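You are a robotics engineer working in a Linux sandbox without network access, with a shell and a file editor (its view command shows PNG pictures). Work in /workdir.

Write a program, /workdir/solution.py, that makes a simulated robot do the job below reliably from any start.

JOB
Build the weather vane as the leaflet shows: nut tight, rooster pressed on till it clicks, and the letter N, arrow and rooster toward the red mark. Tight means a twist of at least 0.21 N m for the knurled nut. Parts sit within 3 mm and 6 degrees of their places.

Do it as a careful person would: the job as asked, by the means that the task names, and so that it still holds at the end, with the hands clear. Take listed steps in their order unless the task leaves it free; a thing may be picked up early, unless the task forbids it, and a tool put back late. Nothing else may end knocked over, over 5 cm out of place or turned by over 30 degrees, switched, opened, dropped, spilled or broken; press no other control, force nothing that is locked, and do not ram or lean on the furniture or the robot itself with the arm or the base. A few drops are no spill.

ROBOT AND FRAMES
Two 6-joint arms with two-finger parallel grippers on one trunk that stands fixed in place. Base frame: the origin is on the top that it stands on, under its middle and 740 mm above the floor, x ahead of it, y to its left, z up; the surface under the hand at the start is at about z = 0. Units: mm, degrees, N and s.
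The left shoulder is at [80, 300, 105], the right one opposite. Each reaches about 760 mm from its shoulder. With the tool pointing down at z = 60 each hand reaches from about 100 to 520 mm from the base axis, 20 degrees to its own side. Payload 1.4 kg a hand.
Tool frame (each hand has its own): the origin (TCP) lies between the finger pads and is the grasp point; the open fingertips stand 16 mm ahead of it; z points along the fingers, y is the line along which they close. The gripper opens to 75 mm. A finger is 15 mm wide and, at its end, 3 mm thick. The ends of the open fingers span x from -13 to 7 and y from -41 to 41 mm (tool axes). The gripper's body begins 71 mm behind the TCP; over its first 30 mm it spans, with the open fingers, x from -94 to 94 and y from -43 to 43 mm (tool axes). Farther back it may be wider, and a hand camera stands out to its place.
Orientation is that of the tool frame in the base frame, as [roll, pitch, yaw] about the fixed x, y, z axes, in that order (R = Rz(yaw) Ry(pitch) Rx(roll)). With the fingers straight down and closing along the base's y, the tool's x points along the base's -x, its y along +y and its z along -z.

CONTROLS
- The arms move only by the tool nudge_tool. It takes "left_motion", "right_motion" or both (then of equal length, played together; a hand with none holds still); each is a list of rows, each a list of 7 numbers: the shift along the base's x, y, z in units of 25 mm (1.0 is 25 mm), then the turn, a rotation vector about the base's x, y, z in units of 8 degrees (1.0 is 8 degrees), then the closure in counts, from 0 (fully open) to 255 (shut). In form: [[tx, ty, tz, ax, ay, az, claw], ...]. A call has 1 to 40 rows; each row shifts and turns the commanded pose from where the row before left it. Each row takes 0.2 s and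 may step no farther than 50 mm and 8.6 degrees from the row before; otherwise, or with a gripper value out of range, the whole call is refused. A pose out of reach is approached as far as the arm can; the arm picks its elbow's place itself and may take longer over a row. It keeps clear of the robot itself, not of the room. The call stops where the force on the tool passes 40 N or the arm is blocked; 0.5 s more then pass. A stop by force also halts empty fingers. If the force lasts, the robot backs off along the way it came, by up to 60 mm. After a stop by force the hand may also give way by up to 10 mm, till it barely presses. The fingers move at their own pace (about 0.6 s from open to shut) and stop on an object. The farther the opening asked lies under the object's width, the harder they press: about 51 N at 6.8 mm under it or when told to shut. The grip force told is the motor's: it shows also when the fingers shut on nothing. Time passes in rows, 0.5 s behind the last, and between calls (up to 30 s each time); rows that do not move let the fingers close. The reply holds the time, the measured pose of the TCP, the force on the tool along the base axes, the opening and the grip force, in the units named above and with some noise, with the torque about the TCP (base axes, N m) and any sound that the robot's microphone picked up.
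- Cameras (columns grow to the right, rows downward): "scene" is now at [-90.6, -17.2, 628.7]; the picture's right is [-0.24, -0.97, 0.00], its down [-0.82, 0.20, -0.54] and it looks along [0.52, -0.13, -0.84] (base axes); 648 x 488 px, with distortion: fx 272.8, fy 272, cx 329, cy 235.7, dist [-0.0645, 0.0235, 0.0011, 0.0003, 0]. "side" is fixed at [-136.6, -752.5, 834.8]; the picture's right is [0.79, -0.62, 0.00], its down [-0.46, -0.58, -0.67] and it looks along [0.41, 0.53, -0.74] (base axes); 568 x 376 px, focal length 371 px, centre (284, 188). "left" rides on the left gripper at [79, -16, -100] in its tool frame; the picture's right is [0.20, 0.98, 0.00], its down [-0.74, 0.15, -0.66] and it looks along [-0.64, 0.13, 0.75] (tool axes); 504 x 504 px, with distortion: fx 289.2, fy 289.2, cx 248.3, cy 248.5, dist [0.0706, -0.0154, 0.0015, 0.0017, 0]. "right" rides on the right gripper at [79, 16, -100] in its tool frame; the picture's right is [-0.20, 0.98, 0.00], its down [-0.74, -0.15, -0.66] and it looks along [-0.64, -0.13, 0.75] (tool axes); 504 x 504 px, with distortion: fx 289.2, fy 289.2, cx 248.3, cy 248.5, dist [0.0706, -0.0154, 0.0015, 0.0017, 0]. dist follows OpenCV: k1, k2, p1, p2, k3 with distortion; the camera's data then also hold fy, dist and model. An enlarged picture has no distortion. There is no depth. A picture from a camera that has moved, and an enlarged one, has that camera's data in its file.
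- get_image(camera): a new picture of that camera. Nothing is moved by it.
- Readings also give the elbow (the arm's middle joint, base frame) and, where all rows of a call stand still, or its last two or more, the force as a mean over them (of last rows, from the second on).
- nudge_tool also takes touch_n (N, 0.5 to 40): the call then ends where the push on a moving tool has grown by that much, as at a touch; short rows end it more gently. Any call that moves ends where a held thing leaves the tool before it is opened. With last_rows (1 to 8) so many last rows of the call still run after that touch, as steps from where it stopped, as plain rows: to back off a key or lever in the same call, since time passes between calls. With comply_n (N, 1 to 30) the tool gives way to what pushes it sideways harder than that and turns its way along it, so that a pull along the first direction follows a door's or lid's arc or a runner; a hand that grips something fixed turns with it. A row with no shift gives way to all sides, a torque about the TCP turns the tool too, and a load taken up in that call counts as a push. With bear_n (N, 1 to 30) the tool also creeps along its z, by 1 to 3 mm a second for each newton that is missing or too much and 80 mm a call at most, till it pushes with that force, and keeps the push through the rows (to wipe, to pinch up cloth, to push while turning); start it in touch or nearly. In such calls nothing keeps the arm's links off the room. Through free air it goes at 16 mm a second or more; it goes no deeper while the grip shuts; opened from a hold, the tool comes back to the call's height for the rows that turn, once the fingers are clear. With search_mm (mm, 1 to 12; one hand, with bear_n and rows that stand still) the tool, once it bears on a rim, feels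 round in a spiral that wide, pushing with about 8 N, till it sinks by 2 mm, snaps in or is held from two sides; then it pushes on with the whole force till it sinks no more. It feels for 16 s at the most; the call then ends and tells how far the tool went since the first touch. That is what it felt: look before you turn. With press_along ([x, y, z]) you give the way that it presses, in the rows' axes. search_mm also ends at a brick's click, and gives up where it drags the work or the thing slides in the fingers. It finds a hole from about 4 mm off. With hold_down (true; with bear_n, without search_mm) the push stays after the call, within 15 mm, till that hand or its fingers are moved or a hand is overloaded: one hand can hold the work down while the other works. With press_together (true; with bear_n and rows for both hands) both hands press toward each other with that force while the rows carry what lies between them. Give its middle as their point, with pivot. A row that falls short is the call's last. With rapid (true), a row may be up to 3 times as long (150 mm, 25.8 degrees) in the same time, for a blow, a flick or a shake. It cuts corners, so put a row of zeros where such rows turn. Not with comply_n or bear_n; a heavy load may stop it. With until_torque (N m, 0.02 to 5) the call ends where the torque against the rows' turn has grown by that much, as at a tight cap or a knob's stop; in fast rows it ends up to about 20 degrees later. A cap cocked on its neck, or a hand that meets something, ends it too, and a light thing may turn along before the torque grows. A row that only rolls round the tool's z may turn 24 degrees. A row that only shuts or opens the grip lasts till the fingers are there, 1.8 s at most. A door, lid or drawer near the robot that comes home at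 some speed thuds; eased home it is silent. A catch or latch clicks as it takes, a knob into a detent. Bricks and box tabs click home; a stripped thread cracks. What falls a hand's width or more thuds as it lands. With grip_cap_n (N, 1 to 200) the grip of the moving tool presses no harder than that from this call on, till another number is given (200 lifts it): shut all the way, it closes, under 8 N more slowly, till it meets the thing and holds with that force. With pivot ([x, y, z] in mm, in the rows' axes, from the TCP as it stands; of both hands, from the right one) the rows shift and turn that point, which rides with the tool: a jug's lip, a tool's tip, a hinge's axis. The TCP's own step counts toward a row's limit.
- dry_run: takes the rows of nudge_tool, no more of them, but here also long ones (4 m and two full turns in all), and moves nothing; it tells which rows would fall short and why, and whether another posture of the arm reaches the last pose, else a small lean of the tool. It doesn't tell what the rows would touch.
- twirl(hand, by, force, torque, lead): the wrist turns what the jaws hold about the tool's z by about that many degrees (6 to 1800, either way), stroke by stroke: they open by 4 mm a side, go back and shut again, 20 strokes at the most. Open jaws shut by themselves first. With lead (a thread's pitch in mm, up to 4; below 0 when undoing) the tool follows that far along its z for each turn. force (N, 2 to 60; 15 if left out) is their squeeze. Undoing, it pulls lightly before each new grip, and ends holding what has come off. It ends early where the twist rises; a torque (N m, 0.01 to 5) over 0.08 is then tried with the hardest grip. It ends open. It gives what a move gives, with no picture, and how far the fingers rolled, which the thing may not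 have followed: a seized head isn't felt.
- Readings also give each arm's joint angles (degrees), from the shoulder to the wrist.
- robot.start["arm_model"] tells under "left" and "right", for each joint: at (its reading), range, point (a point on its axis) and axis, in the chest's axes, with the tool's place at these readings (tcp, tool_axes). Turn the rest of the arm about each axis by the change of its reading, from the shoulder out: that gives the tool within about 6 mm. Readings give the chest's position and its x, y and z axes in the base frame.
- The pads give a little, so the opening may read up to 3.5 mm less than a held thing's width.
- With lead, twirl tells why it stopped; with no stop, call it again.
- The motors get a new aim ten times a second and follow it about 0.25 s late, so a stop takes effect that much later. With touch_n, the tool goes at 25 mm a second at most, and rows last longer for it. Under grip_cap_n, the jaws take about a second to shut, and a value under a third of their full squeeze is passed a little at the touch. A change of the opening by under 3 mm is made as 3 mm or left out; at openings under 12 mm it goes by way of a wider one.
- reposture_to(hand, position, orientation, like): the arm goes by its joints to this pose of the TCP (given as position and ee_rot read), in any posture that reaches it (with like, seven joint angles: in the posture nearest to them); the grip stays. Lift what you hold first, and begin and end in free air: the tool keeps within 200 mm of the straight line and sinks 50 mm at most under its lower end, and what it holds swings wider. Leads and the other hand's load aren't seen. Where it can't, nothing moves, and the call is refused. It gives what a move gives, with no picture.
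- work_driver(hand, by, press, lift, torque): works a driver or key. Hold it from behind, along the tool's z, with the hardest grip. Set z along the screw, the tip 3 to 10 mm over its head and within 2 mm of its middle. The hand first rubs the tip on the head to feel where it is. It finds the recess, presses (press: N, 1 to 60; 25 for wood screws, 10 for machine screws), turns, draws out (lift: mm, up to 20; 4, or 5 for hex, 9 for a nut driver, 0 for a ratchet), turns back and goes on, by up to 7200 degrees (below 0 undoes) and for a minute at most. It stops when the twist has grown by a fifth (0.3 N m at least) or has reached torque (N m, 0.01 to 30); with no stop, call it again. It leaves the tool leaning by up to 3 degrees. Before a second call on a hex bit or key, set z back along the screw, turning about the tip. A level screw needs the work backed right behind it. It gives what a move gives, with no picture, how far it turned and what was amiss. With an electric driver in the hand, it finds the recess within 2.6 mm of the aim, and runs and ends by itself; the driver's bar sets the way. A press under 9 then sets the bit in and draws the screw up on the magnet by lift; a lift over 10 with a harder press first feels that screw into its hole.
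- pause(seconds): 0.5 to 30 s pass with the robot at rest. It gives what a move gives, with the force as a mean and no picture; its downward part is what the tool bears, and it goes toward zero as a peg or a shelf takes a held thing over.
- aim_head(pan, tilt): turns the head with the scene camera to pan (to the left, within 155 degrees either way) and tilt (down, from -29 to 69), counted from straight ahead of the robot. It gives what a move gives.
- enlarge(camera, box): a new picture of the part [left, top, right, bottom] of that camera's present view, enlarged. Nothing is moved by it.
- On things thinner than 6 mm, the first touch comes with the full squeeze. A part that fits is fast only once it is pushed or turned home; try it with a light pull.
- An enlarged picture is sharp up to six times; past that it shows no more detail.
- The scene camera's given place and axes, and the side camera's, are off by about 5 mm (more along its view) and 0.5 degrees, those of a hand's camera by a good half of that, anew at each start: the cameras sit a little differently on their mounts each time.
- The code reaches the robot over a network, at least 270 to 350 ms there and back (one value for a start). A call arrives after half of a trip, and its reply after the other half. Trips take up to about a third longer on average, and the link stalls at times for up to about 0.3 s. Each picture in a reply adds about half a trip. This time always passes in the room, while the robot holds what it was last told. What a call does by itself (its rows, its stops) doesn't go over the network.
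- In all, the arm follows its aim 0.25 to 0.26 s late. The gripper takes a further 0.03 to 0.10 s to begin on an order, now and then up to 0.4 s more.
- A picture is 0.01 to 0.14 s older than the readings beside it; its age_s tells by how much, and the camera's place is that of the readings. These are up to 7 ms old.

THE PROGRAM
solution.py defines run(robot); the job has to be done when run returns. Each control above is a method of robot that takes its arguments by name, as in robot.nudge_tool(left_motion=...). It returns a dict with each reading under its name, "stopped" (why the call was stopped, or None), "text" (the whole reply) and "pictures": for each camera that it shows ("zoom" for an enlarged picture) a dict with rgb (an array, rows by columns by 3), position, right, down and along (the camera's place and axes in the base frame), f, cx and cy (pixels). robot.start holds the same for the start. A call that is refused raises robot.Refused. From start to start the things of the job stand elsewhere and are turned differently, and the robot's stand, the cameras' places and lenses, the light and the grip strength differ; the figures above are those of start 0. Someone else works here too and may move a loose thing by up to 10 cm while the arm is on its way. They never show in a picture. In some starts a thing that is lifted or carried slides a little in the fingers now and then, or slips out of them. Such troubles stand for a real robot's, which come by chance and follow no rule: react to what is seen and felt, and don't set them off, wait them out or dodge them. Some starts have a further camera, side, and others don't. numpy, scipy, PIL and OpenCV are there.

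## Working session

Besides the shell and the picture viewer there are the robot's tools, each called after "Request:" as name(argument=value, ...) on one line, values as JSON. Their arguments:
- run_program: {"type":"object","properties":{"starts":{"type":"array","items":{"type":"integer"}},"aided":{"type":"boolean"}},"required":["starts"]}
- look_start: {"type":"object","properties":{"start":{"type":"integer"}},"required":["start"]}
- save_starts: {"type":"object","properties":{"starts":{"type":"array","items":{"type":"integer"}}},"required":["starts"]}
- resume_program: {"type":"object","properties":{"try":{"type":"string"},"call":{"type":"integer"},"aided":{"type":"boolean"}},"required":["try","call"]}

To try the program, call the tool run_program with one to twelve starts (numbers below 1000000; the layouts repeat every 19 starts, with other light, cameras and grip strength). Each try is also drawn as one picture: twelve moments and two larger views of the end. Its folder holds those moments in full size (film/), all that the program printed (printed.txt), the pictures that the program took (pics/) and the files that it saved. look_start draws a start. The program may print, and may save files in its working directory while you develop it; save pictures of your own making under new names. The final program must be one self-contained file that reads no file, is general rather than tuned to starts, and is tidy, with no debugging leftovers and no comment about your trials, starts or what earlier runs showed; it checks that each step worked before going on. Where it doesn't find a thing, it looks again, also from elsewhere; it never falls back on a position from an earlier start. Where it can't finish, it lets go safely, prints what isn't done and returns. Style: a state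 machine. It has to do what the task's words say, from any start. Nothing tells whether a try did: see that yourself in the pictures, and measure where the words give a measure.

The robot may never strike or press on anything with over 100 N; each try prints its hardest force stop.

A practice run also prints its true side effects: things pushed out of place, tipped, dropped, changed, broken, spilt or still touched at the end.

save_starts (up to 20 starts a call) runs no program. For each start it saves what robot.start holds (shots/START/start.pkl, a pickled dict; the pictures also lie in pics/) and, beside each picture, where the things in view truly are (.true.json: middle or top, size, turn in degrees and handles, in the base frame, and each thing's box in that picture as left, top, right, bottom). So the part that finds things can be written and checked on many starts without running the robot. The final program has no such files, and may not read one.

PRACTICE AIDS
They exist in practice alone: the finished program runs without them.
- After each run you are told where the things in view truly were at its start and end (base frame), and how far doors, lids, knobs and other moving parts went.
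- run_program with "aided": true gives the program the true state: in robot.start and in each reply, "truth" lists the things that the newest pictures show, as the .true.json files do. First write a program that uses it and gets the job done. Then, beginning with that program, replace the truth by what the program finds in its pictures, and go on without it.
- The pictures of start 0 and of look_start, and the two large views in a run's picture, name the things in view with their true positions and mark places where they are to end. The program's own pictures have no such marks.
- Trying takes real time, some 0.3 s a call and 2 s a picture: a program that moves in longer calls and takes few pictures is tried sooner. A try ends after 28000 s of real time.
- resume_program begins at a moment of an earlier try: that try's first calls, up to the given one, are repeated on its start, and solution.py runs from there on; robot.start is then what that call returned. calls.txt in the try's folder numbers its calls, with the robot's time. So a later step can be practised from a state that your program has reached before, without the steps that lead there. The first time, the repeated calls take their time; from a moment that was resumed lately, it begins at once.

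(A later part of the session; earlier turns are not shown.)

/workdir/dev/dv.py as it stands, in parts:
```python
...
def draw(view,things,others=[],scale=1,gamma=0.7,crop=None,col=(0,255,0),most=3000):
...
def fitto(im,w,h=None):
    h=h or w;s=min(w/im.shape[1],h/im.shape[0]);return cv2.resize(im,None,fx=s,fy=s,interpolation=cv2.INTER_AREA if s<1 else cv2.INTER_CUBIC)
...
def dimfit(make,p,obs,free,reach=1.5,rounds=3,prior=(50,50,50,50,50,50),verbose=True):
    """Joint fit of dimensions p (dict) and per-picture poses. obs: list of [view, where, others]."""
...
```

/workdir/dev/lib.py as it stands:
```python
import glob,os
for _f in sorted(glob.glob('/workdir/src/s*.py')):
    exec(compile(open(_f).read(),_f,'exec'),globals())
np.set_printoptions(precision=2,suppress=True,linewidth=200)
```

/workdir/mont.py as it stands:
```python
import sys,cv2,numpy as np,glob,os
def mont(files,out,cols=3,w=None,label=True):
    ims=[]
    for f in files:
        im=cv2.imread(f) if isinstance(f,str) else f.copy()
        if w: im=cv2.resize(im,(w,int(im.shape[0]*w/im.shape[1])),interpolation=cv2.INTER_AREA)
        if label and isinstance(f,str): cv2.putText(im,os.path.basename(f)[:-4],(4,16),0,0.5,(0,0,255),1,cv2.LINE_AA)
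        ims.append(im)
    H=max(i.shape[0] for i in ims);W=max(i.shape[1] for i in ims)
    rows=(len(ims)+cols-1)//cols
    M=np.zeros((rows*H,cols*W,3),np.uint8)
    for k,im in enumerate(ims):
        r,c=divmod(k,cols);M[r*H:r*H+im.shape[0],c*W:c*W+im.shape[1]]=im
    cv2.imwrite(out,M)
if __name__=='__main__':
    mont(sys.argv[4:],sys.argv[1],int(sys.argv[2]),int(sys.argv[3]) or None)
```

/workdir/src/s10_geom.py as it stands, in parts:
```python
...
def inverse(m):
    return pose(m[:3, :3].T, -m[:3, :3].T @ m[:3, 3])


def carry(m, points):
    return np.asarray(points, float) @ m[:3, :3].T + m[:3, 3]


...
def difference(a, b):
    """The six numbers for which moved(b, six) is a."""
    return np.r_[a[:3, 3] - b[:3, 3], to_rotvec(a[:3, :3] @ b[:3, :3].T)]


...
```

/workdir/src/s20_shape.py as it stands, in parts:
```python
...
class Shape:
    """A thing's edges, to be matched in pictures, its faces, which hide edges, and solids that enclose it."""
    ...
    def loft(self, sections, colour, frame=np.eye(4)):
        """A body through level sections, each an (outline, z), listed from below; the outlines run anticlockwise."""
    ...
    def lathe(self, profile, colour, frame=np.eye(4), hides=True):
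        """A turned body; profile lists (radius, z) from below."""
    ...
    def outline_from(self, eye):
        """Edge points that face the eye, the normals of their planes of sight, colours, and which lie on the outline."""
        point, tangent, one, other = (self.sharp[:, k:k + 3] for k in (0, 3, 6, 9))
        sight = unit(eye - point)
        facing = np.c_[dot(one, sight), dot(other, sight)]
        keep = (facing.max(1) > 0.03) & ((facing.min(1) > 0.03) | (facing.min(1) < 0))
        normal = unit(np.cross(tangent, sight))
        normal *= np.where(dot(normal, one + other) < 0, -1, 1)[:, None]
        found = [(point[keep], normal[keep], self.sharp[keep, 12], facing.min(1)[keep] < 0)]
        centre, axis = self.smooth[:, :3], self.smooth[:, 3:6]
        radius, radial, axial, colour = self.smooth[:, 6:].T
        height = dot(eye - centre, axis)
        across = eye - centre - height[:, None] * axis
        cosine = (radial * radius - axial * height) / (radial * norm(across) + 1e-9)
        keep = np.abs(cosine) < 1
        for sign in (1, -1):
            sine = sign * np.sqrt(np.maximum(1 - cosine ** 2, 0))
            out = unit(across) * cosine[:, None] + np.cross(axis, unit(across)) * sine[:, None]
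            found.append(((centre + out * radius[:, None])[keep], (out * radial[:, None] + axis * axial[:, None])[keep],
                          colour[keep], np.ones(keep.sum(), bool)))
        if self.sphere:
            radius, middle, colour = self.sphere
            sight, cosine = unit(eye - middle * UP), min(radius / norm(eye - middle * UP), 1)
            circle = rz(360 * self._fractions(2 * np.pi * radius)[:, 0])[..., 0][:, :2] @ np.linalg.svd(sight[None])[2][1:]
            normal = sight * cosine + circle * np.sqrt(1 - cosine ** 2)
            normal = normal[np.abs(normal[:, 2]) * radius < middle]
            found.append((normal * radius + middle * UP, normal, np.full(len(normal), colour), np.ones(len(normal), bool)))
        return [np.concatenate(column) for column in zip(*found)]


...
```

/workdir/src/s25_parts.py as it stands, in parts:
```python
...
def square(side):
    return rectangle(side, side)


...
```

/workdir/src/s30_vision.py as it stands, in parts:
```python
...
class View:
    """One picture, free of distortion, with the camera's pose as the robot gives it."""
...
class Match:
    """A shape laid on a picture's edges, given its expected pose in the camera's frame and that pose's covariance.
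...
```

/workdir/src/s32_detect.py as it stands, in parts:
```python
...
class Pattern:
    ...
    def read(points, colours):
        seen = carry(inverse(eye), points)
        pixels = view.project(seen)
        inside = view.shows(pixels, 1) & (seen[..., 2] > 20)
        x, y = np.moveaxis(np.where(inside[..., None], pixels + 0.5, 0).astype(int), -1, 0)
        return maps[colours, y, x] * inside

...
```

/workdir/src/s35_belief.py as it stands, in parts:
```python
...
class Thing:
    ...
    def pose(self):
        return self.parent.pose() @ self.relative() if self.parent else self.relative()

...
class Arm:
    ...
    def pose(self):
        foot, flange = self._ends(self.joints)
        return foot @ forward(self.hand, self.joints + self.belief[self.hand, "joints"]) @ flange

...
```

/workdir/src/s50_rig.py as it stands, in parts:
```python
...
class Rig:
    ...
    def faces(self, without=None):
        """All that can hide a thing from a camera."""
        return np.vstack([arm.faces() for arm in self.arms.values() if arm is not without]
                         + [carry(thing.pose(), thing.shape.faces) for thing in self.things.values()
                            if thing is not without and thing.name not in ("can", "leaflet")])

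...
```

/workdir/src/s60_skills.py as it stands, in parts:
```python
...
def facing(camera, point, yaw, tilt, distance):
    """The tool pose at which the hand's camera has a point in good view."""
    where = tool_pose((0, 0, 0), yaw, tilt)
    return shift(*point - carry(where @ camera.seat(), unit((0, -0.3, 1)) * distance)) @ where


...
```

View /workdir/start0/pics/000_scene.png

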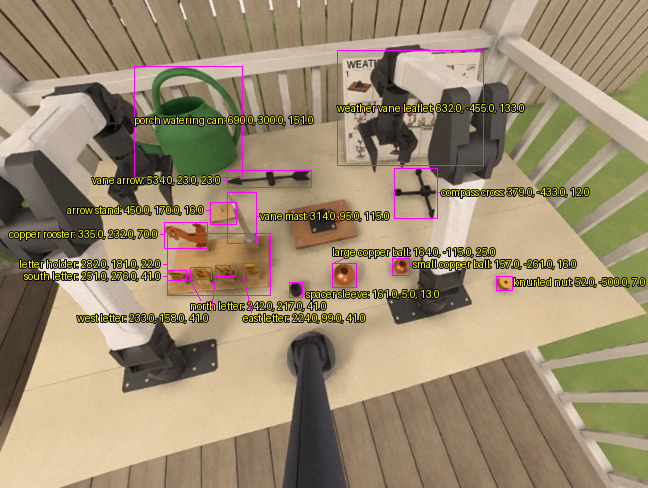

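View /workdir/start0/pics/000_side.png

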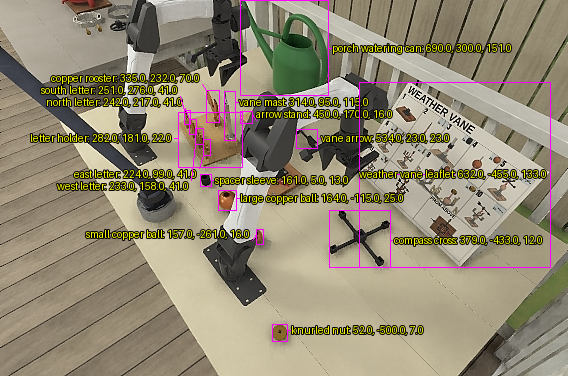

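```bash
cd /workdir && cat runs/009_start9/log.txt | cut -c1-220; ls runs/009_start9/pics runs/009_start9/ov v | tr '\n' ' '; cat dev/m1.py | head -50; cat shots/9/pics/000_scene.true.json | python3 -c "
import json,sys
for t in json.load(sys.stdin)['things']: print({k:v for k,v in t.items() if k!='box'})"
```

```text
PLAN mast right 62 90 90 0.31614906831905754
#30 t64.0 r n31 d[ 63. 515.6 -127.7 -22.4 -31.1 58.8] c119 -> p[307.8, 67.7, 124.5] F[-0.3, 0.1, 0.0] M[-0.03, 0.01, 0.0] gap40.0/0 
 @31 holder found 0.42 n114 off[-6.5 1.5 11.2 0.8 -2.1 0.3] sd[8.7 3.4 8.7 0.9 3.9 1. ] cpu0.1
 @31 rooster found 0.48 n250 off[-8.1 4.7 7. 1.4 16.8 2.6] sd[9.1 3.7 9.6 1.5 4.1 1.6] cpu0.1
 @31 S found 0.00 n0 off[0. 0. 0. 0. 0. 0.] sd[ 9.4 4.4 10.5 1.5 4.1 1.6] cpu0.0
 @31 N found 0.00 n0 off[0. 0. 0. 0. 0. 0.] sd[9.2 3.7 8.9 1.5 4.1 1.6] cpu0.0
 @31 W found 0.80 n222 off[-5.4 4.5 6.5 -0.7 -1.7 0.2] sd[9.1 3.4 9. 1.5 4.1 1.6] cpu0.0
 @31 E found 0.89 n293 off[-0.1 -0.3 0.7 0.5 0.7 0.2] sd[0.8 1. 1.9 1.3 2.1 1.3] cpu0.1
 @31 mast found 0.69 n208 off[-0.5 0. -0.5 -0.5 -3.2 -0.9] sd[4.1 1.5 4. 1.8 4.2 1.8] cpu0.1
#32 t67.1 r n6 d[ 36.2 1. -14.5 -0.1 -0.5 -2.8] c119 -> p[343.5, 68.7, 109.5] F[-1.2, -3.3, -1.3] M[0.02, 0.02, 0.04] gap40.0/0 
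 @33 holder found 0.52 n47 off[-1.7 2.8 -4.2 1.3 -0.5 -1. ] sd[0.7 0.8 0.9 0.3 0.4 0.4] cpu0.0
 @33 rooster found 0.61 n102 off[-1.9 -1.1 2.7 -0.4 -2. -2. ] sd[1. 1.1 1.3 1.2 1.5 1.3] cpu0.0
 @33 S found 0.00 n0 off[0. 0. 0. 0. 0. 0.] sd[1. 0.9 1. 1.2 1.5 1.3] cpu0.0
 @33 N found 0.00 n0 off[0. 0. 0. 0. 0. 0.] sd[0.9 0.8 0.8 1.2 1.5 1.3] cpu0.0
 @33 W found 0.89 n116 off[-1.3 0.7 -0.6 0.2 -0.1 0.1] sd[0.6 0.6 0.6 0.7 0.6 0.4] cpu0.0
 @33 E found 0.96 n253 off[-0.2 -0.2 0.4 -0. -0.2 -0.1] sd[0.3 0.5 0.5 0.6 0.6 0.4] cpu0.0
 @33 mast found 0.76 n173 off[-0.4 -0.7 2. 0.1 0.3 -0.1] sd[3.9 1.3 4. 1.3 4. 1.4] cpu0.1
#34 t69.7 r n4 d[18.5 2.4 -9.2 -0. 0. -0.4] c119 -> p[362.8, 70.6, 99.4] F[-1.8, -2.2, -0.7] M[0.0, 0.0, -0.04] gap40.0/0 
#35 t70.7 r n1 d[ 0.2 0.6 2.2 0.1 -0. 0.3] c119 -> p[363.6, 71.5, 101.1] F[0.2, 1.4, 0.1] M[-0.02, 0.01, 0.0] gap40.0/0 
#36 t71.8 r n1 d[-0.6 -0.3 0.5 0.1 0.1 -0. ] c119 -> p[362.9, 72.4, 101.8] F[0.5, 1.9, -0.2] M[0.03, -0.02, -0.02] gap40.0/0 
#37 t72.8 r n1 d[ 0.1 -1.2 -0.2 -0. 0.1 -0.1] c119 -> p[363.1, 70.1, 101.4] F[0.7, 1.2, -0.2] M[0.03, -0.02, -0.02] gap40.0/0 
#38 t73.9 r n1 d[-0.1 1.1 0.2 0.1 0.1 -0. ] c119 -> p[363.3, 71.0, 102.8] F[-0.8, -0.5, -0.8] M[-0.01, -0.03, -0.07] gap40.0/0 
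#39 t75.3 r n1 d[0. 0. 0. 0. 0. 0.] c255 -> p[363.1, 71.1, 102.5] F[-0.46, -0.48, 0.95] M[-0.04, 0.05, 0.02] gap10.5/55 
#40 t77.9 r n8 d[-0.3 -1. 50.1 -0. -0. -0. ] c255 -> p[360.9, 69.0, 146.8] F[-0.5, -0.8, -2.7] M[0.05, -0.01, 0.0] gap10.5/55 
#41 t80.3 r n8 d[ 29.6 -162. 14.9 0.4 -0.9 -11.1] c255 -> p[390.0, -94.1, 160.1] F[2.4, 2.7, -0.4] M[-0.03, 0.01, -0.04] gap10.5/55 
#42 t85.5 l n21 d[ 194.6 -406.9 -92.5 -19.7 -2.5 -143. ] c0 -> p[419.3, 38.1, 146.0] F[-4.4, 2.1, -1.7] M[0.04, 0.01, -0.01] gap75.1/0 
 @43 base found 0.52 n422 off[-4. 0.2 -3. -0.8 -1.1 -2.4] sd[2.5 2.7 3.1 0.5 0.3 0.6] cpu0.1
 @43 mast found 0.66 n247 off[-0.7 -4.2 7.9 -0.3 1.1 -0.9] sd[4.1 3.9 3.7 1.9 2.1 4.1] cpu0.1
 @44 base found 0.84 n78 off[-4.5 0.9 -1.3 -0.1 -0.6 -0.6] sd[1.6 1.4 1.8 0.3 0.4 0.3] cpu0.1
 @44 mast found 0.69 n247 off[ 1.3 -3.1 3.8 -0.8 -2.9 0.4] sd[1.5 2.6 2.6 4. 1.7 1.7] cpu0.1
#45 t88.3 r n2 d[-4.8 0.2 -6.8 -0.5 -0.4 1.3] c255 -> p[384.9, -93.5, 153.4] F[1.6, 2.4, -1.1] M[-0.02, 0.02, -0.05] gap10.5/55 
#46 t89.4 r n1 d[ 0.8 -0.3 0.4 -0. -0.1 0.3] c255 -> p[385.8, -93.9, 154.3] F[-0.4, 0.4, -2.9] M[0.01, -0.01, -0.03] gap10.5/55 
 @47 base found 0.79 n397 off[-0.5 -0. -1.7 -0.3 -0.1 -0.1] sd[1.4 0.9 1.9 0.4 0.3 0.5] cpu0.1
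 @47 mast found 0.53 n235 off[-3.3 1.6 -0.6 -0.1 1. -0.8] sd[2.7 2.6 1.6 1.6 1.7 4. ] cpu0.1
 @48 base found 0.84 n120 off[ 0.6 0.2 -0.4 -0.3 -0. 0.1] sd[0.5 0.8 0.8 0.2 0.2 0.2] cpu0.0
 @48 mast found 0.78 n246 off[ 0. -0.2 0.4 0.1 -0.9 -0.2] sd[0.7 2.5 2.6 3.9 1.7 1.6] cpu0.1
#49 t91.8 r n1 d[-1.7 0.2 -1.6 0. -0.4 0.8] c255 -> p[384.9, -93.5, 153.6] F[1.3, 1.6, -1.8] M[0.02, -0.03, -0.02] gap10.5/55 
 @50 base found 0.79 n397 off[ 0. 0. -0.1 -0.1 -0. -0. ] sd[0.2 0.7 1.4 0.2 0.2 0.2] cpu0.0
 @50 mast found 0.55 n238 off[-3.7 1.2 3.3 -0.9 2.9 -0.4] sd[2.6 2.5 1.5 1.6 1.6 4. ] cpu0.1
 @51 base found 0.82 n123 off[ 0.4 0.4 -0.6 -0.2 -0. 0. ] sd[0.5 0.8 0.7 0.2 0.2 0.2] cpu0.0
 @51 mast found 0.75 n246 off[ 0. -0.1 0.3 0.1 -0.5 -0.1] sd[0.7 2.5 2.6 3.9 1.7 1.6] cpu0.1
#52 t94.3 r n1 d[-1.7 0.1 -0.7 -0.1 0.1 -0.1] c255 -> p[383.2, -93.4, 152.9] F[2.4, 2.2, -1.5] M[-0.02, -0.01, 0.03] gap10.5/55 
#53 t95.4 r n1 d[ 0.8 0.3 1. -0.1 0.1 -0.1] c255 -> p[384.0, -92.9, 153.9] F[-0.1, -0.6, -3.1] M[0.02, 0.02, 0.03] gap10.5/55 
 @54 base found 0.79 n397 off[-0. 0.1 -0.2 -0. 0. -0. ] sd[0.2 0.7 1.3 0.2 0.2 0.2] cpu0.0
 @54 mast found 0.50 n236 off[-4.1 1.8 1.5 -0.5 2.8 -0.1] sd[2.6 2.5 1.5 1.6 1.6 4. ] cpu0.1
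 @55 base found 0.81 n121 off[ 0.2 0.4 -0.6 -0.1 -0.1 -0. ] sd[0.4 0.8 0.7 0.2 0.2 0.2] cpu0.1
 @55 mast found 0.73 n150 off[ 0. -0.2 0.4 0.4 1.1 0.3] sd[0.7 2.5 2.6 3.9 1.7 1.6] cpu0.1
#56 t97.9 r n1 d[-1.6 0.1 -1.3 -0.2 0.1 -0.3] c255 -> p[382.6, -92.3, 153.2] F[1.1, -0.1, -0.8] M[0.0, 0.06, 0.1] gap10.5/55 
#57 t99.0 r n1 d[ 0.8 -0.6 0.7 0.2 -0.3 -0.2] c255 -> p[382.5, -93.0, 153.9] F[0.4, -0.6, -1.6] M[-0.01, 0.01, -0.02] gap10.5/55 
#58 t100.0 r n1 d[ 0.9 0.1 0. -0. -0.1 0.2] c255 -> p[384.0, -93.5, 154.2] F[0.6, 0.4, -2.1] M[-0.03, 0.02, -0.01] gap10.5/55 
#59 t101.1 r n1 d[-0.6 0.6 -0.3 0.3 0.3 0.1] c255 -> p[383.0, -92.7, 153.6] F[0.4, 0.5, -2.9] M[0.0, 0.02, 0.0] gap10.5/55 
== checkpoint lined mast call 59
#60 t102.7 r n4 d[ 0.5 -0. -10.7 -0.1 0.1 0.2] c255 -> p[384.4, -91.7, 145.1] F[-0.4, -0.4, -0.5] M[-0.02, 0.04, -0.01] gap10.5/55 
rise 26 [ 1.03 1.08 2.13 0.25 -0.47 0.03]
#61 t104.6 r n5 d[ -0.8 -0.8 -16.3 -0.3 0.5 -0. ] c255 -> p[386.4, -93.7, 133.0] F[-1.7, -0.9, 3.1] M[-0.09, 0.23, -0.06] gap10.5/55 
rise 12 [ 2.9 -1.11 4.12 0.23 -0.79 -0.46]
runs/009_start9/ov: 0031.jpg 0033.jpg 0043.jpg 0044.jpg 0047.jpg 0048.jpg 0050.jpg 0051.jpg 0054.jpg 0055.jpg  runs/009_start9/pics: 041_zoom.json 041_zoom.png 043_zoom.json 043_zoom.png 056_zoom.json 056_zoom.png 057_zoom.json 057_zoom.png 060_zoom.json 060_zoom.png 061_zoom.json 061_zoom.png 064_zoom.json 064_zoom.png 065_zoom.json 065_zoom.png 068_zoom.json 068_zoom.png 069_zoom.json 069_zoom.png  v: a.png b.png c.png scenes0.png scenes12.png scenes6.png from cal15 import *
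import inspect
def arc(R,low,high,n=9):
    a=np.linspace(np.arcsin((low-(low+high)/2)/R),np.arcsin((high-(low+high)/2)/R),n)
    return np.c_[R*np.cos(a),(low+high)/2+R*np.sin(a)]
def sleeve(R=14.,H=25.,h=9.,h2=10.5): return Shape(1).lathe([(R,0),(R,H)],BLACK).ring(h2,H,BLACK)
def small(R=20.,H=32.,h=9.): return Shape(1).lathe(arc(R,0,H,17),COPPER).ring(h,H,COPPER)
def large(R=28.,H=50.,h=9.): return Shape(1).lathe(arc(R,0,H,21),COPPER).ring(h,H,COPPER)
def nut(R=15.3,H=14.,h=4.): return Shape(1).lathe([(R,0),(R,H)],BRASS).ring(h,H,BRASS)
def cross(S=25.,H=24.,rim=15.,w=7.,a0=3.,a1=11.,r0=76.,r1=94.,ew=14.,e0=0.,e1=18.,hl=12.5,hw=8.5):
    s=Shape(1).box(S,S,0,H,BLACK).mark(rectangle(rim,rim),H,BLACK)
    for k in range(4):
        F=pose(rz(90*k))
        s.box(r0-S/2,w,a0,a1,BLACK,(r0+S/2)/2,frame=F).box(r1-r0,ew,e0,e1,BLACK,(r0+r1)/2,frame=F).mark(rectangle(hl,hw,(r0+r1)/2),e1,BLACK,F)
    return s
def arrow(R=11.,H=31.,bl=22.,bw=14.5,T=46.,hl=16.5,hw=8.5,s0=21.,s1=27.5,sw=7.,x0=92.,x1=135.,hh=16.,zc=24.3,th=3.,t0=64.,t1=77.,t2=122.,t3=106.,tt=18.5,tn=3.5):
    s=Shape(1).lathe([(R,0),(R,H)],BLACK).box(bl,bw,H,T,BLACK).mark(rectangle(hl,hw),T,BLACK)
    s.box(x0-R,sw,s0,s1,BLACK,(x0+R)/2).box(t0-R,sw,s0,s1,BLACK,-(t0+R)/2)
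    s.prism([(x0,zc-hh),(x1,zc),(x0,zc+hh)],-th/2,th/2,BLACK,UPRIGHT)
    s.prism([(-t0,zc+tn),(-t1,zc+tt),(-t2,zc+tt),(-t3,zc),(-t2,zc-tt),(-t1,zc-tt),(-t0,zc-tn)],-th/2,th/2,BLACK,UPRIGHT)
    return s
def mast(R=14.,C=5.,S=12.,H=128.,r=4.,T=147.5,p=3.,P=173.,q=1.5,Q=176.):
    return Shape(1).lathe([(R,0),(R,C)],STEEL).box(S,S,C,H,STEEL).lathe([(r,H+3),(r,T)],STEEL).lathe([(p,T),(p,P),(q,Q)],STEEL)
def dflt(f): return {k:v.default for k,v in inspect.signature(f).parameters.items()}
log=pickle.load(open('../runs/006_start15/log.pkl','rb'))
def getobs(sh,name,idx,z=0,off=(0,0,0),yaws=(0,),ctx=[]):
    obs=[]
    for i in idx:
        v,C=cam15(log[i]);t=log[i][4][name];h=log[i][1];best=(0,)
        Ci=inverse(C);oth=[(finger0(75,s),inverse(v.given)@readpose(log[i][3],h)) for s in (1,-1)]
        for yaw in yaws:
            W=Ci@tpose(t)@pose(rz(yaw))@shift(off[0],off[1],z)
            s,sc=best_shift(v,edges_of(v,[(sh,W)],oth),12*v.focal[0]/W[2,3])
            if sc>best[0]: best=(sc,s,W)
        sc,s,W=best;u=v.project(W[:3,3]);W=pose(from_rotvec(np.cross(unit(v.ray(u)),unit(v.ray(u+s)))/DEG))@W
        x,_,e=fit(lambda x:[(v,[(sh,moved(W,x))],oth)],np.zeros(6),np.zeros(6),info(5,5,5,.7,.7,.7),(3,2,1))
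        obs.append([v,moved(W,x),oth,(3,3,1,.3,.3,.3)])
    return obs
if __name__=='__main__':
    ims=[]
    for f,name,idx,fixed,kw in ((sleeve,'spacer sleeve',(0,1,2),['R','h'],{}),(small,'small copper ball',(3,4,5),['R'],{}),(large,'large copper ball',(6,7,8),['R'],{}),(nut,'knurled nut',(18,19,20),['H'],{}),
        (cross,'compass cross',range(9,18),['r1','H'],{}),(arrow,'vane arrow',range(37,43),['T','t2'],dict(off=(-6,0,0),yaws=(0,180))),(mast,'vane mast',range(32,37),['S','R','Q'],dict(z=43))):
        p=dflt(f);obs=getobs(f(**p),name,idx,**kw);print(name)
        p=dimfit(f,p,obs,[k for k in p if k not in fixed],rounds=4)
        ims+=[fitto(draw(o[0],[(f(**p),o[1])],o[2],1,crop=30),480) for o in obs]
    mont(ims[:12],'../v/a.png',4);mont(ims[12:21],'../v/b.png',3);mont(ims[21:],'../v/c.png',4)
{'name': 'vane mast', 'centre': [366.0, 63.0, 115.0], 'size': [28.0, 28.0, 208.0], 'yaw': -77.0, 'tilt': 0, 'foot_top_z': [11.0, 219.0]}
{'name': 'spacer sleeve', 'centre': [275.0, -77.0, 13.0], 'size': [28.0, 28.0, 25.0], 'yaw': -78.0, 'tilt': 0, 'foot_top_z': [0.0, 25.0]}
{'name': 'large copper ball', 'centre': [307.0, -560.0, 25.0], 'size': [56.0, 56.0, 50.0], 'yaw': -151.0, 'tilt': 0, 'foot_top_z': [0.0, 50.0]}
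{'name': 'compass cross', 'centre': [288.0, -260.0, 12.0], 'size': [188.0, 188.0, 24.0], 'yaw': 33.0, 'tilt': 0, 'foot_top_z': [0.0, 24.0]}
{'name': 'north letter', 'centre': [253.0, 149.0, 41.0], 'size': [30.0, 7.0, 56.0], 'yaw': -77.0, 'tilt': 0, 'foot_top_z': [13.0, 69.0]}
{'name': 'east letter', 'centre': [281.0, 32.0, 41.0], 'size': [30.0, 7.0, 56.0], 'yaw': -77.0, 'tilt': 0, 'foot_top_z': [13.0, 69.0]}
{'name': 'south letter', 'centre': [239.0, 207.0, 41.0], 'size': [30.0, 7.0, 56.0], 'yaw': -77.0, 'tilt': 0, 'foot_top_z': [13.0, 69.0]}
{'name': 'west letter', 'centre': [267.0, 90.0, 41.0], 'size': [40.0, 7.0, 56.0], 'yaw': -77.0, 'tilt': 0, 'foot_top_z': [13.0, 69.0]}
{'name': 'small copper ball', 'centre': [461.0, -396.0, 16.0], 'size': [40.0, 40.0, 32.0], 'yaw': -63.0, 'tilt': 0, 'foot_top_z': [0.0, 32.0]}
{'name': 'vane arrow', 'centre': [491.0, 136.0, 23.0], 'size': [257.0, 22.0, 46.0], 'yaw': 109.0, 'tilt': 0, 'foot_top_z': [0.0, 46.0]}
{'name': 'knurled nut', 'centre': [261.0, -434.0, 7.0], 'size': [31.0, 31.0, 14.0], 'yaw': -79.0, 'tilt': 0, 'foot_top_z': [0.0, 14.0]}
{'name': 'copper rooster', 'centre': [334.0, 198.0, 70.0], 'size': [102.0, 8.0, 112.0], 'yaw': -77.0, 'tilt': 0, 'foot_top_z': [14.0, 126.0]}
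{'name': 'letter holder', 'centre': [304.0, 130.0, 22.0], 'size': [250.0, 150.0, 43.0], 'yaw': -77.0, 'tilt': 0, 'foot_top_z': [0.0, 43.0]}
{'name': 'weather vane leaflet', 'centre': [670.0, -293.0, 133.0], 'size': [420.0, 193.0, 265.0], 'yaw': -104.0, 'tilt': 0, 'foot_top_z': [0.0, 265.0]}
{'name': 'arrow stand', 'centre': [543.0, 85.0, 16.0], 'size': [70.0, 60.0, 32.0], 'yaw': -71.0, 'tilt': 0, 'foot_top_z': [0.0, 32.0]}
{'name': 'porch watering can', 'centre': [740.0, 300.0, 151.0], 'size': [459.0, 148.0, 302.0], 'yaw': -85.0, 'tilt': 0, 'foot_top_z': [0.0, 302.0], 'handles': [[749.0, 200.0, 289.0]]}
```

```bash
cd /workdir && python3 mont.py v/a.png 3 504 runs/009_start9/pics/064_zoom.png runs/009_start9/pics/065_zoom.png runs/009_start9/pics/043_zoom.png runs/009_start9/ov/0050.jpg runs/009_start9/ov/0051.jpg runs/009_start9/ov/0033.jpg && ls runs/*/pics | grep -c png
```

```text
232
```

View /workdir/v/a.png

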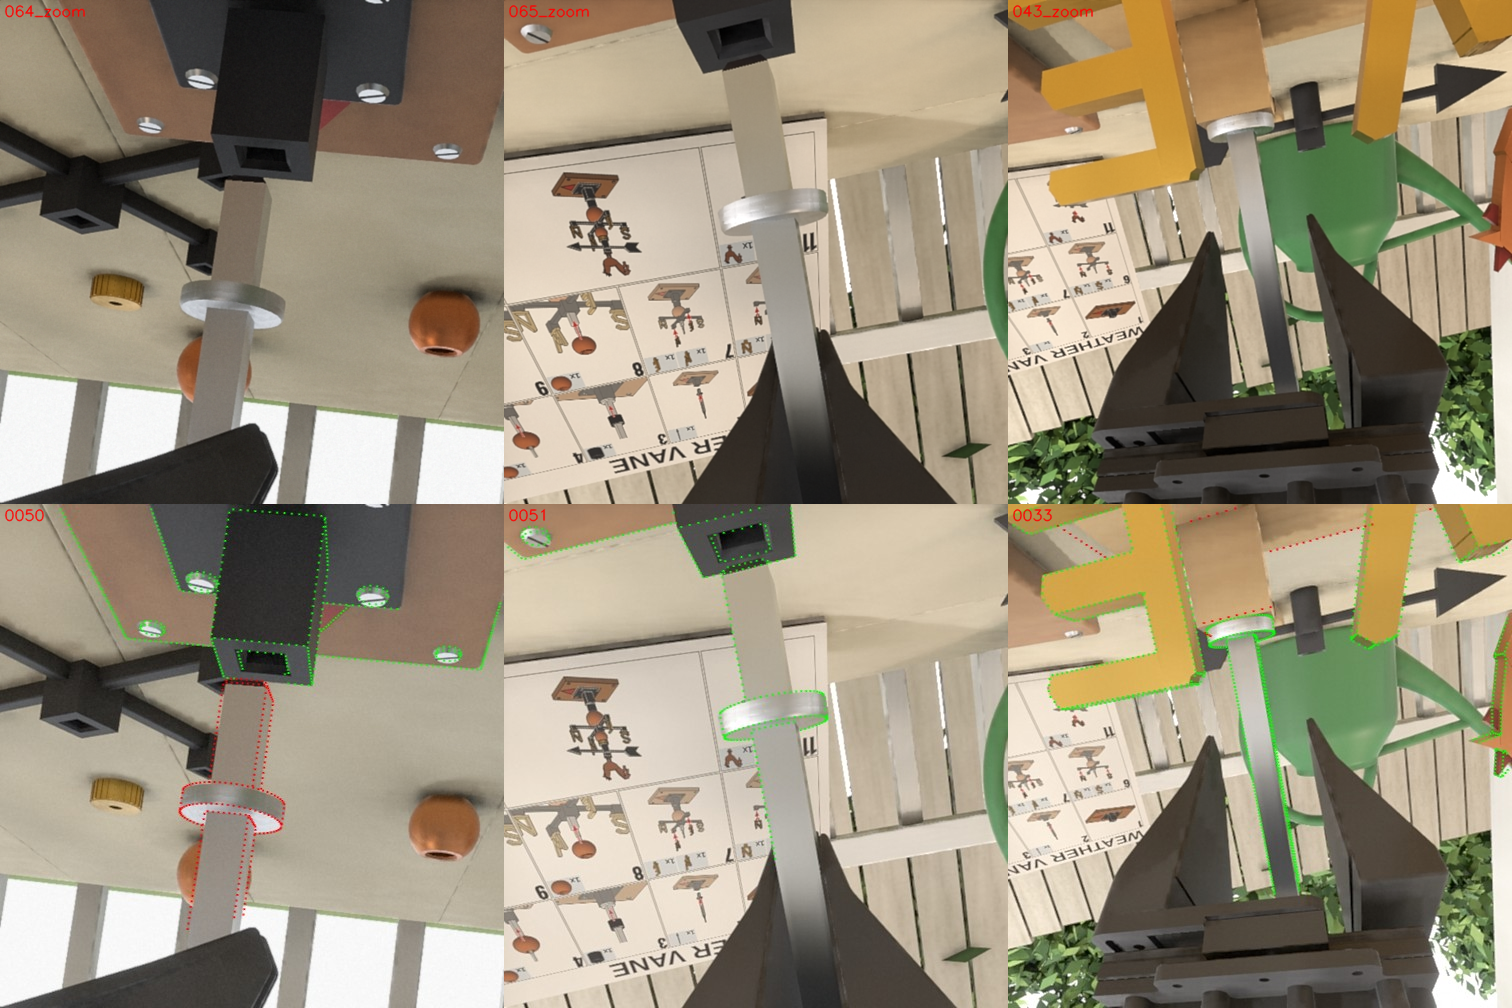

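```bash
cd /workdir && python3 - <<'E'
import re
s=open('src/s20_shape.py').read()
s=s.replace("keep = (facing.max(1) > 0.03) & ((facing.min(1) > 0.03) | (facing.min(1) < 0))","keep = facing.max(1) > 0.02")
s=s.replace("facing.min(1)[keep] < 0)]","facing.min(1)[keep] <= 0.02)]")
open('src/s20_shape.py','w').write(s)
E
cat > dev/f4.py <<'E'
from harness import *
from dv import dimfit,draw,fitto,mont
rig,n,more=pickle.load(open('../runs/009_start9/ck_lined_mast.pkl','rb'))
def loadpic(f):
    d=json.load(open(f+'.json'));d['rgb']=cv2.imread(f+'.png')[...,::-1];return d
print({k:v for k,v in loadpic('../runs/009_start9/pics/068_zoom').items() if k!='rgb'})
E
cd dev && python3 f4.py; sed -n 1,65p oldfit.py | head -70
```

```text
{'position': [437.5, 163.4, 166.8], 'right': [0.9783, -0.118, -0.1704], 'down': [0.1544, -0.1335, 0.979], 'along': [-0.1383, -0.984, -0.1124], 'f': 993.4, 'cx': 266.2, 'cy': 470.6, 'age_s': 0.036}
from lib import *
def edges_of(view, things, others, most=500):
    """Edges for each (shape, pose) of things, which hide one another and are hidden by the others."""
    faces = np.vstack([carry(where, shape.faces) for shape, where in things + others])
    return [Edges(view, shape, where, faces, most) for shape, where in things]


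def best_shift_old(view, edges, reach):
    """The shift in pixels, up to reach, that lays the edges best on those of the picture, and its score."""
    pixels, normals = (np.vstack([getattr(e, name) for e in edges]) for name in ("pixels", "normals"))
    if len(pixels) < 10:
        return np.zeros(2), 0.0
    stride = int(np.clip(reach / 15, 1, 4))
    gx, gy = (slope[::stride, ::stride] for slope in view.slopes(1.0 if stride == 1 else 0.75 * stride))
    span = int(reach / stride) + 1
    bins = np.round(np.arctan2(normals[:, 1], normals[:, 0]) / DEG / 15).astype(int) % 12
    score = np.zeros((2 * span + 1, 2 * span + 1), np.float32)
    for k in np.unique(bins):
        nx, ny = np.float32(np.cos(k * 15 * DEG)), np.float32(np.sin(k * 15 * DEG))
        response = np.maximum(norm(gx * nx + gy * ny) - 1.5 * norm(gx * ny - gy * nx), 0)
        response = np.pad(response / (response + 0.06), span + 1)
        for x, y in np.round(pixels[bins == k] / stride).astype(int) + 1:
            score += response[y:y + 2 * span + 1, x:x + 2 * span + 1]
    y, x = np.unravel_index(score.argmax(), score.shape)
    return (np.array([x, y]) - span) * float(stride), float(score.max()) / len(pixels)


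def fit(layout, start, mean, information, reaches=(4.0, 1.5), worth=25):
    """Adjusts parameters until the shapes' edges lie on the pictures' edges.

    layout(x) lists, for each picture, (view, things, others) with poses in the camera's frame; mean and information
    state what is known beforehand; reaches are the search distances in mm of successive rounds. Returns the
    parameters, their information, and for each picture and thing its Edges with the support that they found.
    """
    x = np.array(start, float)
    for reach in reaches:
        scenes = layout(x)
        edges = [e for scene in scenes for e in edges_of(*scene)]
        base = [where for _, things, _ in scenes for _, where in things]
        motion = np.zeros((len(edges), 6, len(x)))
        for k, step in enumerate(np.eye(len(x)) * 1e-3):
            for n, where in enumerate(w for _, things, _ in layout(x + step) for _, w in things):
                spin = where[:3, :3] @ base[n][:3, :3].T
                motion[n, :, k] = np.r_[where[:3, 3] - base[n][:3, 3], spin[[2, 0, 1], [1, 2, 0]] / DEG] * 1e3
        used = [n for n, e in enumerate(edges) if len(e.points) >= 6]
        for n in used:
            edges[n].reach = float(np.clip(reach * edges[n].scale, 3, 40))
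            edges[n].search(edges[n].reach)
        origin = x
        for share in (0.6, 0.6, 0.45, 0.45, 0.3, 0.3, 0.2, 0.2, 0.2):
            total, drive = information.copy(), information @ (mean - x)
            for n in used:
                e = edges[n]
                miss, weight, slope = e.pull(moved(base[n], motion[n] @ (x - origin)), max(e.reach * share, 0.8))
                noise = np.hypot(0.4, 0.12 * e.scale)
                weight = weight * min(1, worth / (weight.sum() + 1e-9)) / noise ** 2
                slope = slope @ motion[n]
                total += slope.T @ (slope * weight[:, None])
                drive += slope.T @ (weight * miss)
            x = x + np.linalg.solve(total, drive)
    for n, e in enumerate(edges):
        e.found = e.support(moved(base[n], motion[n] @ (x - origin))) if n in used else 0.0
    return x, total, edges
```

```bash
cd /workdir/dev && cat > f4.py <<'E'
from harness import *
from dv import dimfit,draw,fitto,mont
rig,n,more=pickle.load(open('../runs/009_start9/ck_lined_mast.pkl','rb'))
def loadpic(f):
    d=json.load(open(f+'.json'));d['rgb']=cv2.imread(f+'.png')[...,::-1];return d
def mast(S=11.6,T=11.6,C=5.8,D=32,ch=1.5,cw=1.0,R=14):
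    sh=Shape(1).loft([(square(T-2*cw),-D),(square(T),ch-D),(square(T),0)],STEEL).lathe([(R,0),(R,C)],STEEL)
    return sh.loft([(square(S),C),(square(S),126)],STEEL)
obs=[];bobs=[]
for k,h in ((56,'left'),(60,'left'),(64,'left'),(68,'left'),(57,'right'),(61,'right'),(65,'right'),(69,'right')):
    v=View(loadpic('../runs/009_start9/pics/%03d_zoom'%k));cam=rig.cameras[h];eye=inverse(cam.pose());th=rig.things['mast']
    e=eye@th.pose();m=Match(v,mast(),e,np.diag(np.square([5,5,5,3,3,3])),carry(eye,rig.faces(th)));print(k,m.found,difference(m.pose,e))
    F=Shape();F.faces=carry(eye,rig.arms['right'].faces())
    obs.append([v,m.pose,[(F,np.eye(4))]])
p=dict(S=11.6,T=11.6,C=5.8,D=32,ch=1.5,cw=1.0,R=14)
p=dimfit(mast,p,obs,['S','T','C','D','ch','cw'],rounds=5)
mont([fitto(draw(o[0],[(mast(**p),o[1])],o[2],3,crop=40),750) for o in (obs[2],obs[6])],'../v/a.png',2)
E
python3 f4.py
```

```text
56 0.8687916975537434 [-0.17  6.54  3.8  -0.08  1.43 -0.99]
60 0.8313598851811984 [-2.78  0.46  5.74 -0.67  2.3  -0.7 ]
64 0.8837539992890155 [-2.75 -0.39  5.52 -0.27  3.22 -0.18]
68 0.8293636686811235 [-3.5   0.13  5.52 -0.42  3.3  -0.16]
57 0.7308474576271187 [-0.07 -0.16  0.29  0.66  2.63  0.62]
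61 0.6718241042345277 [-0.26 -0.52  0.83  0.98  0.25  0.28]
65 0.7424346629986246 [-0.04 -0.08  0.17  0.68  1.87  0.55]
69 0.7441540577716644 [-0.03 -0.1   0.13  0.65  1.48  0.42]
{'S': (11.44, 0.06), 'T': (11.56, 0.06), 'C': (5.25, 0.05), 'D': (32.6, 0.18), 'ch': (2.35, 0.14), 'cw': (1.96, 0.22)} support [0.79 0.8  0.83 0.89]
```

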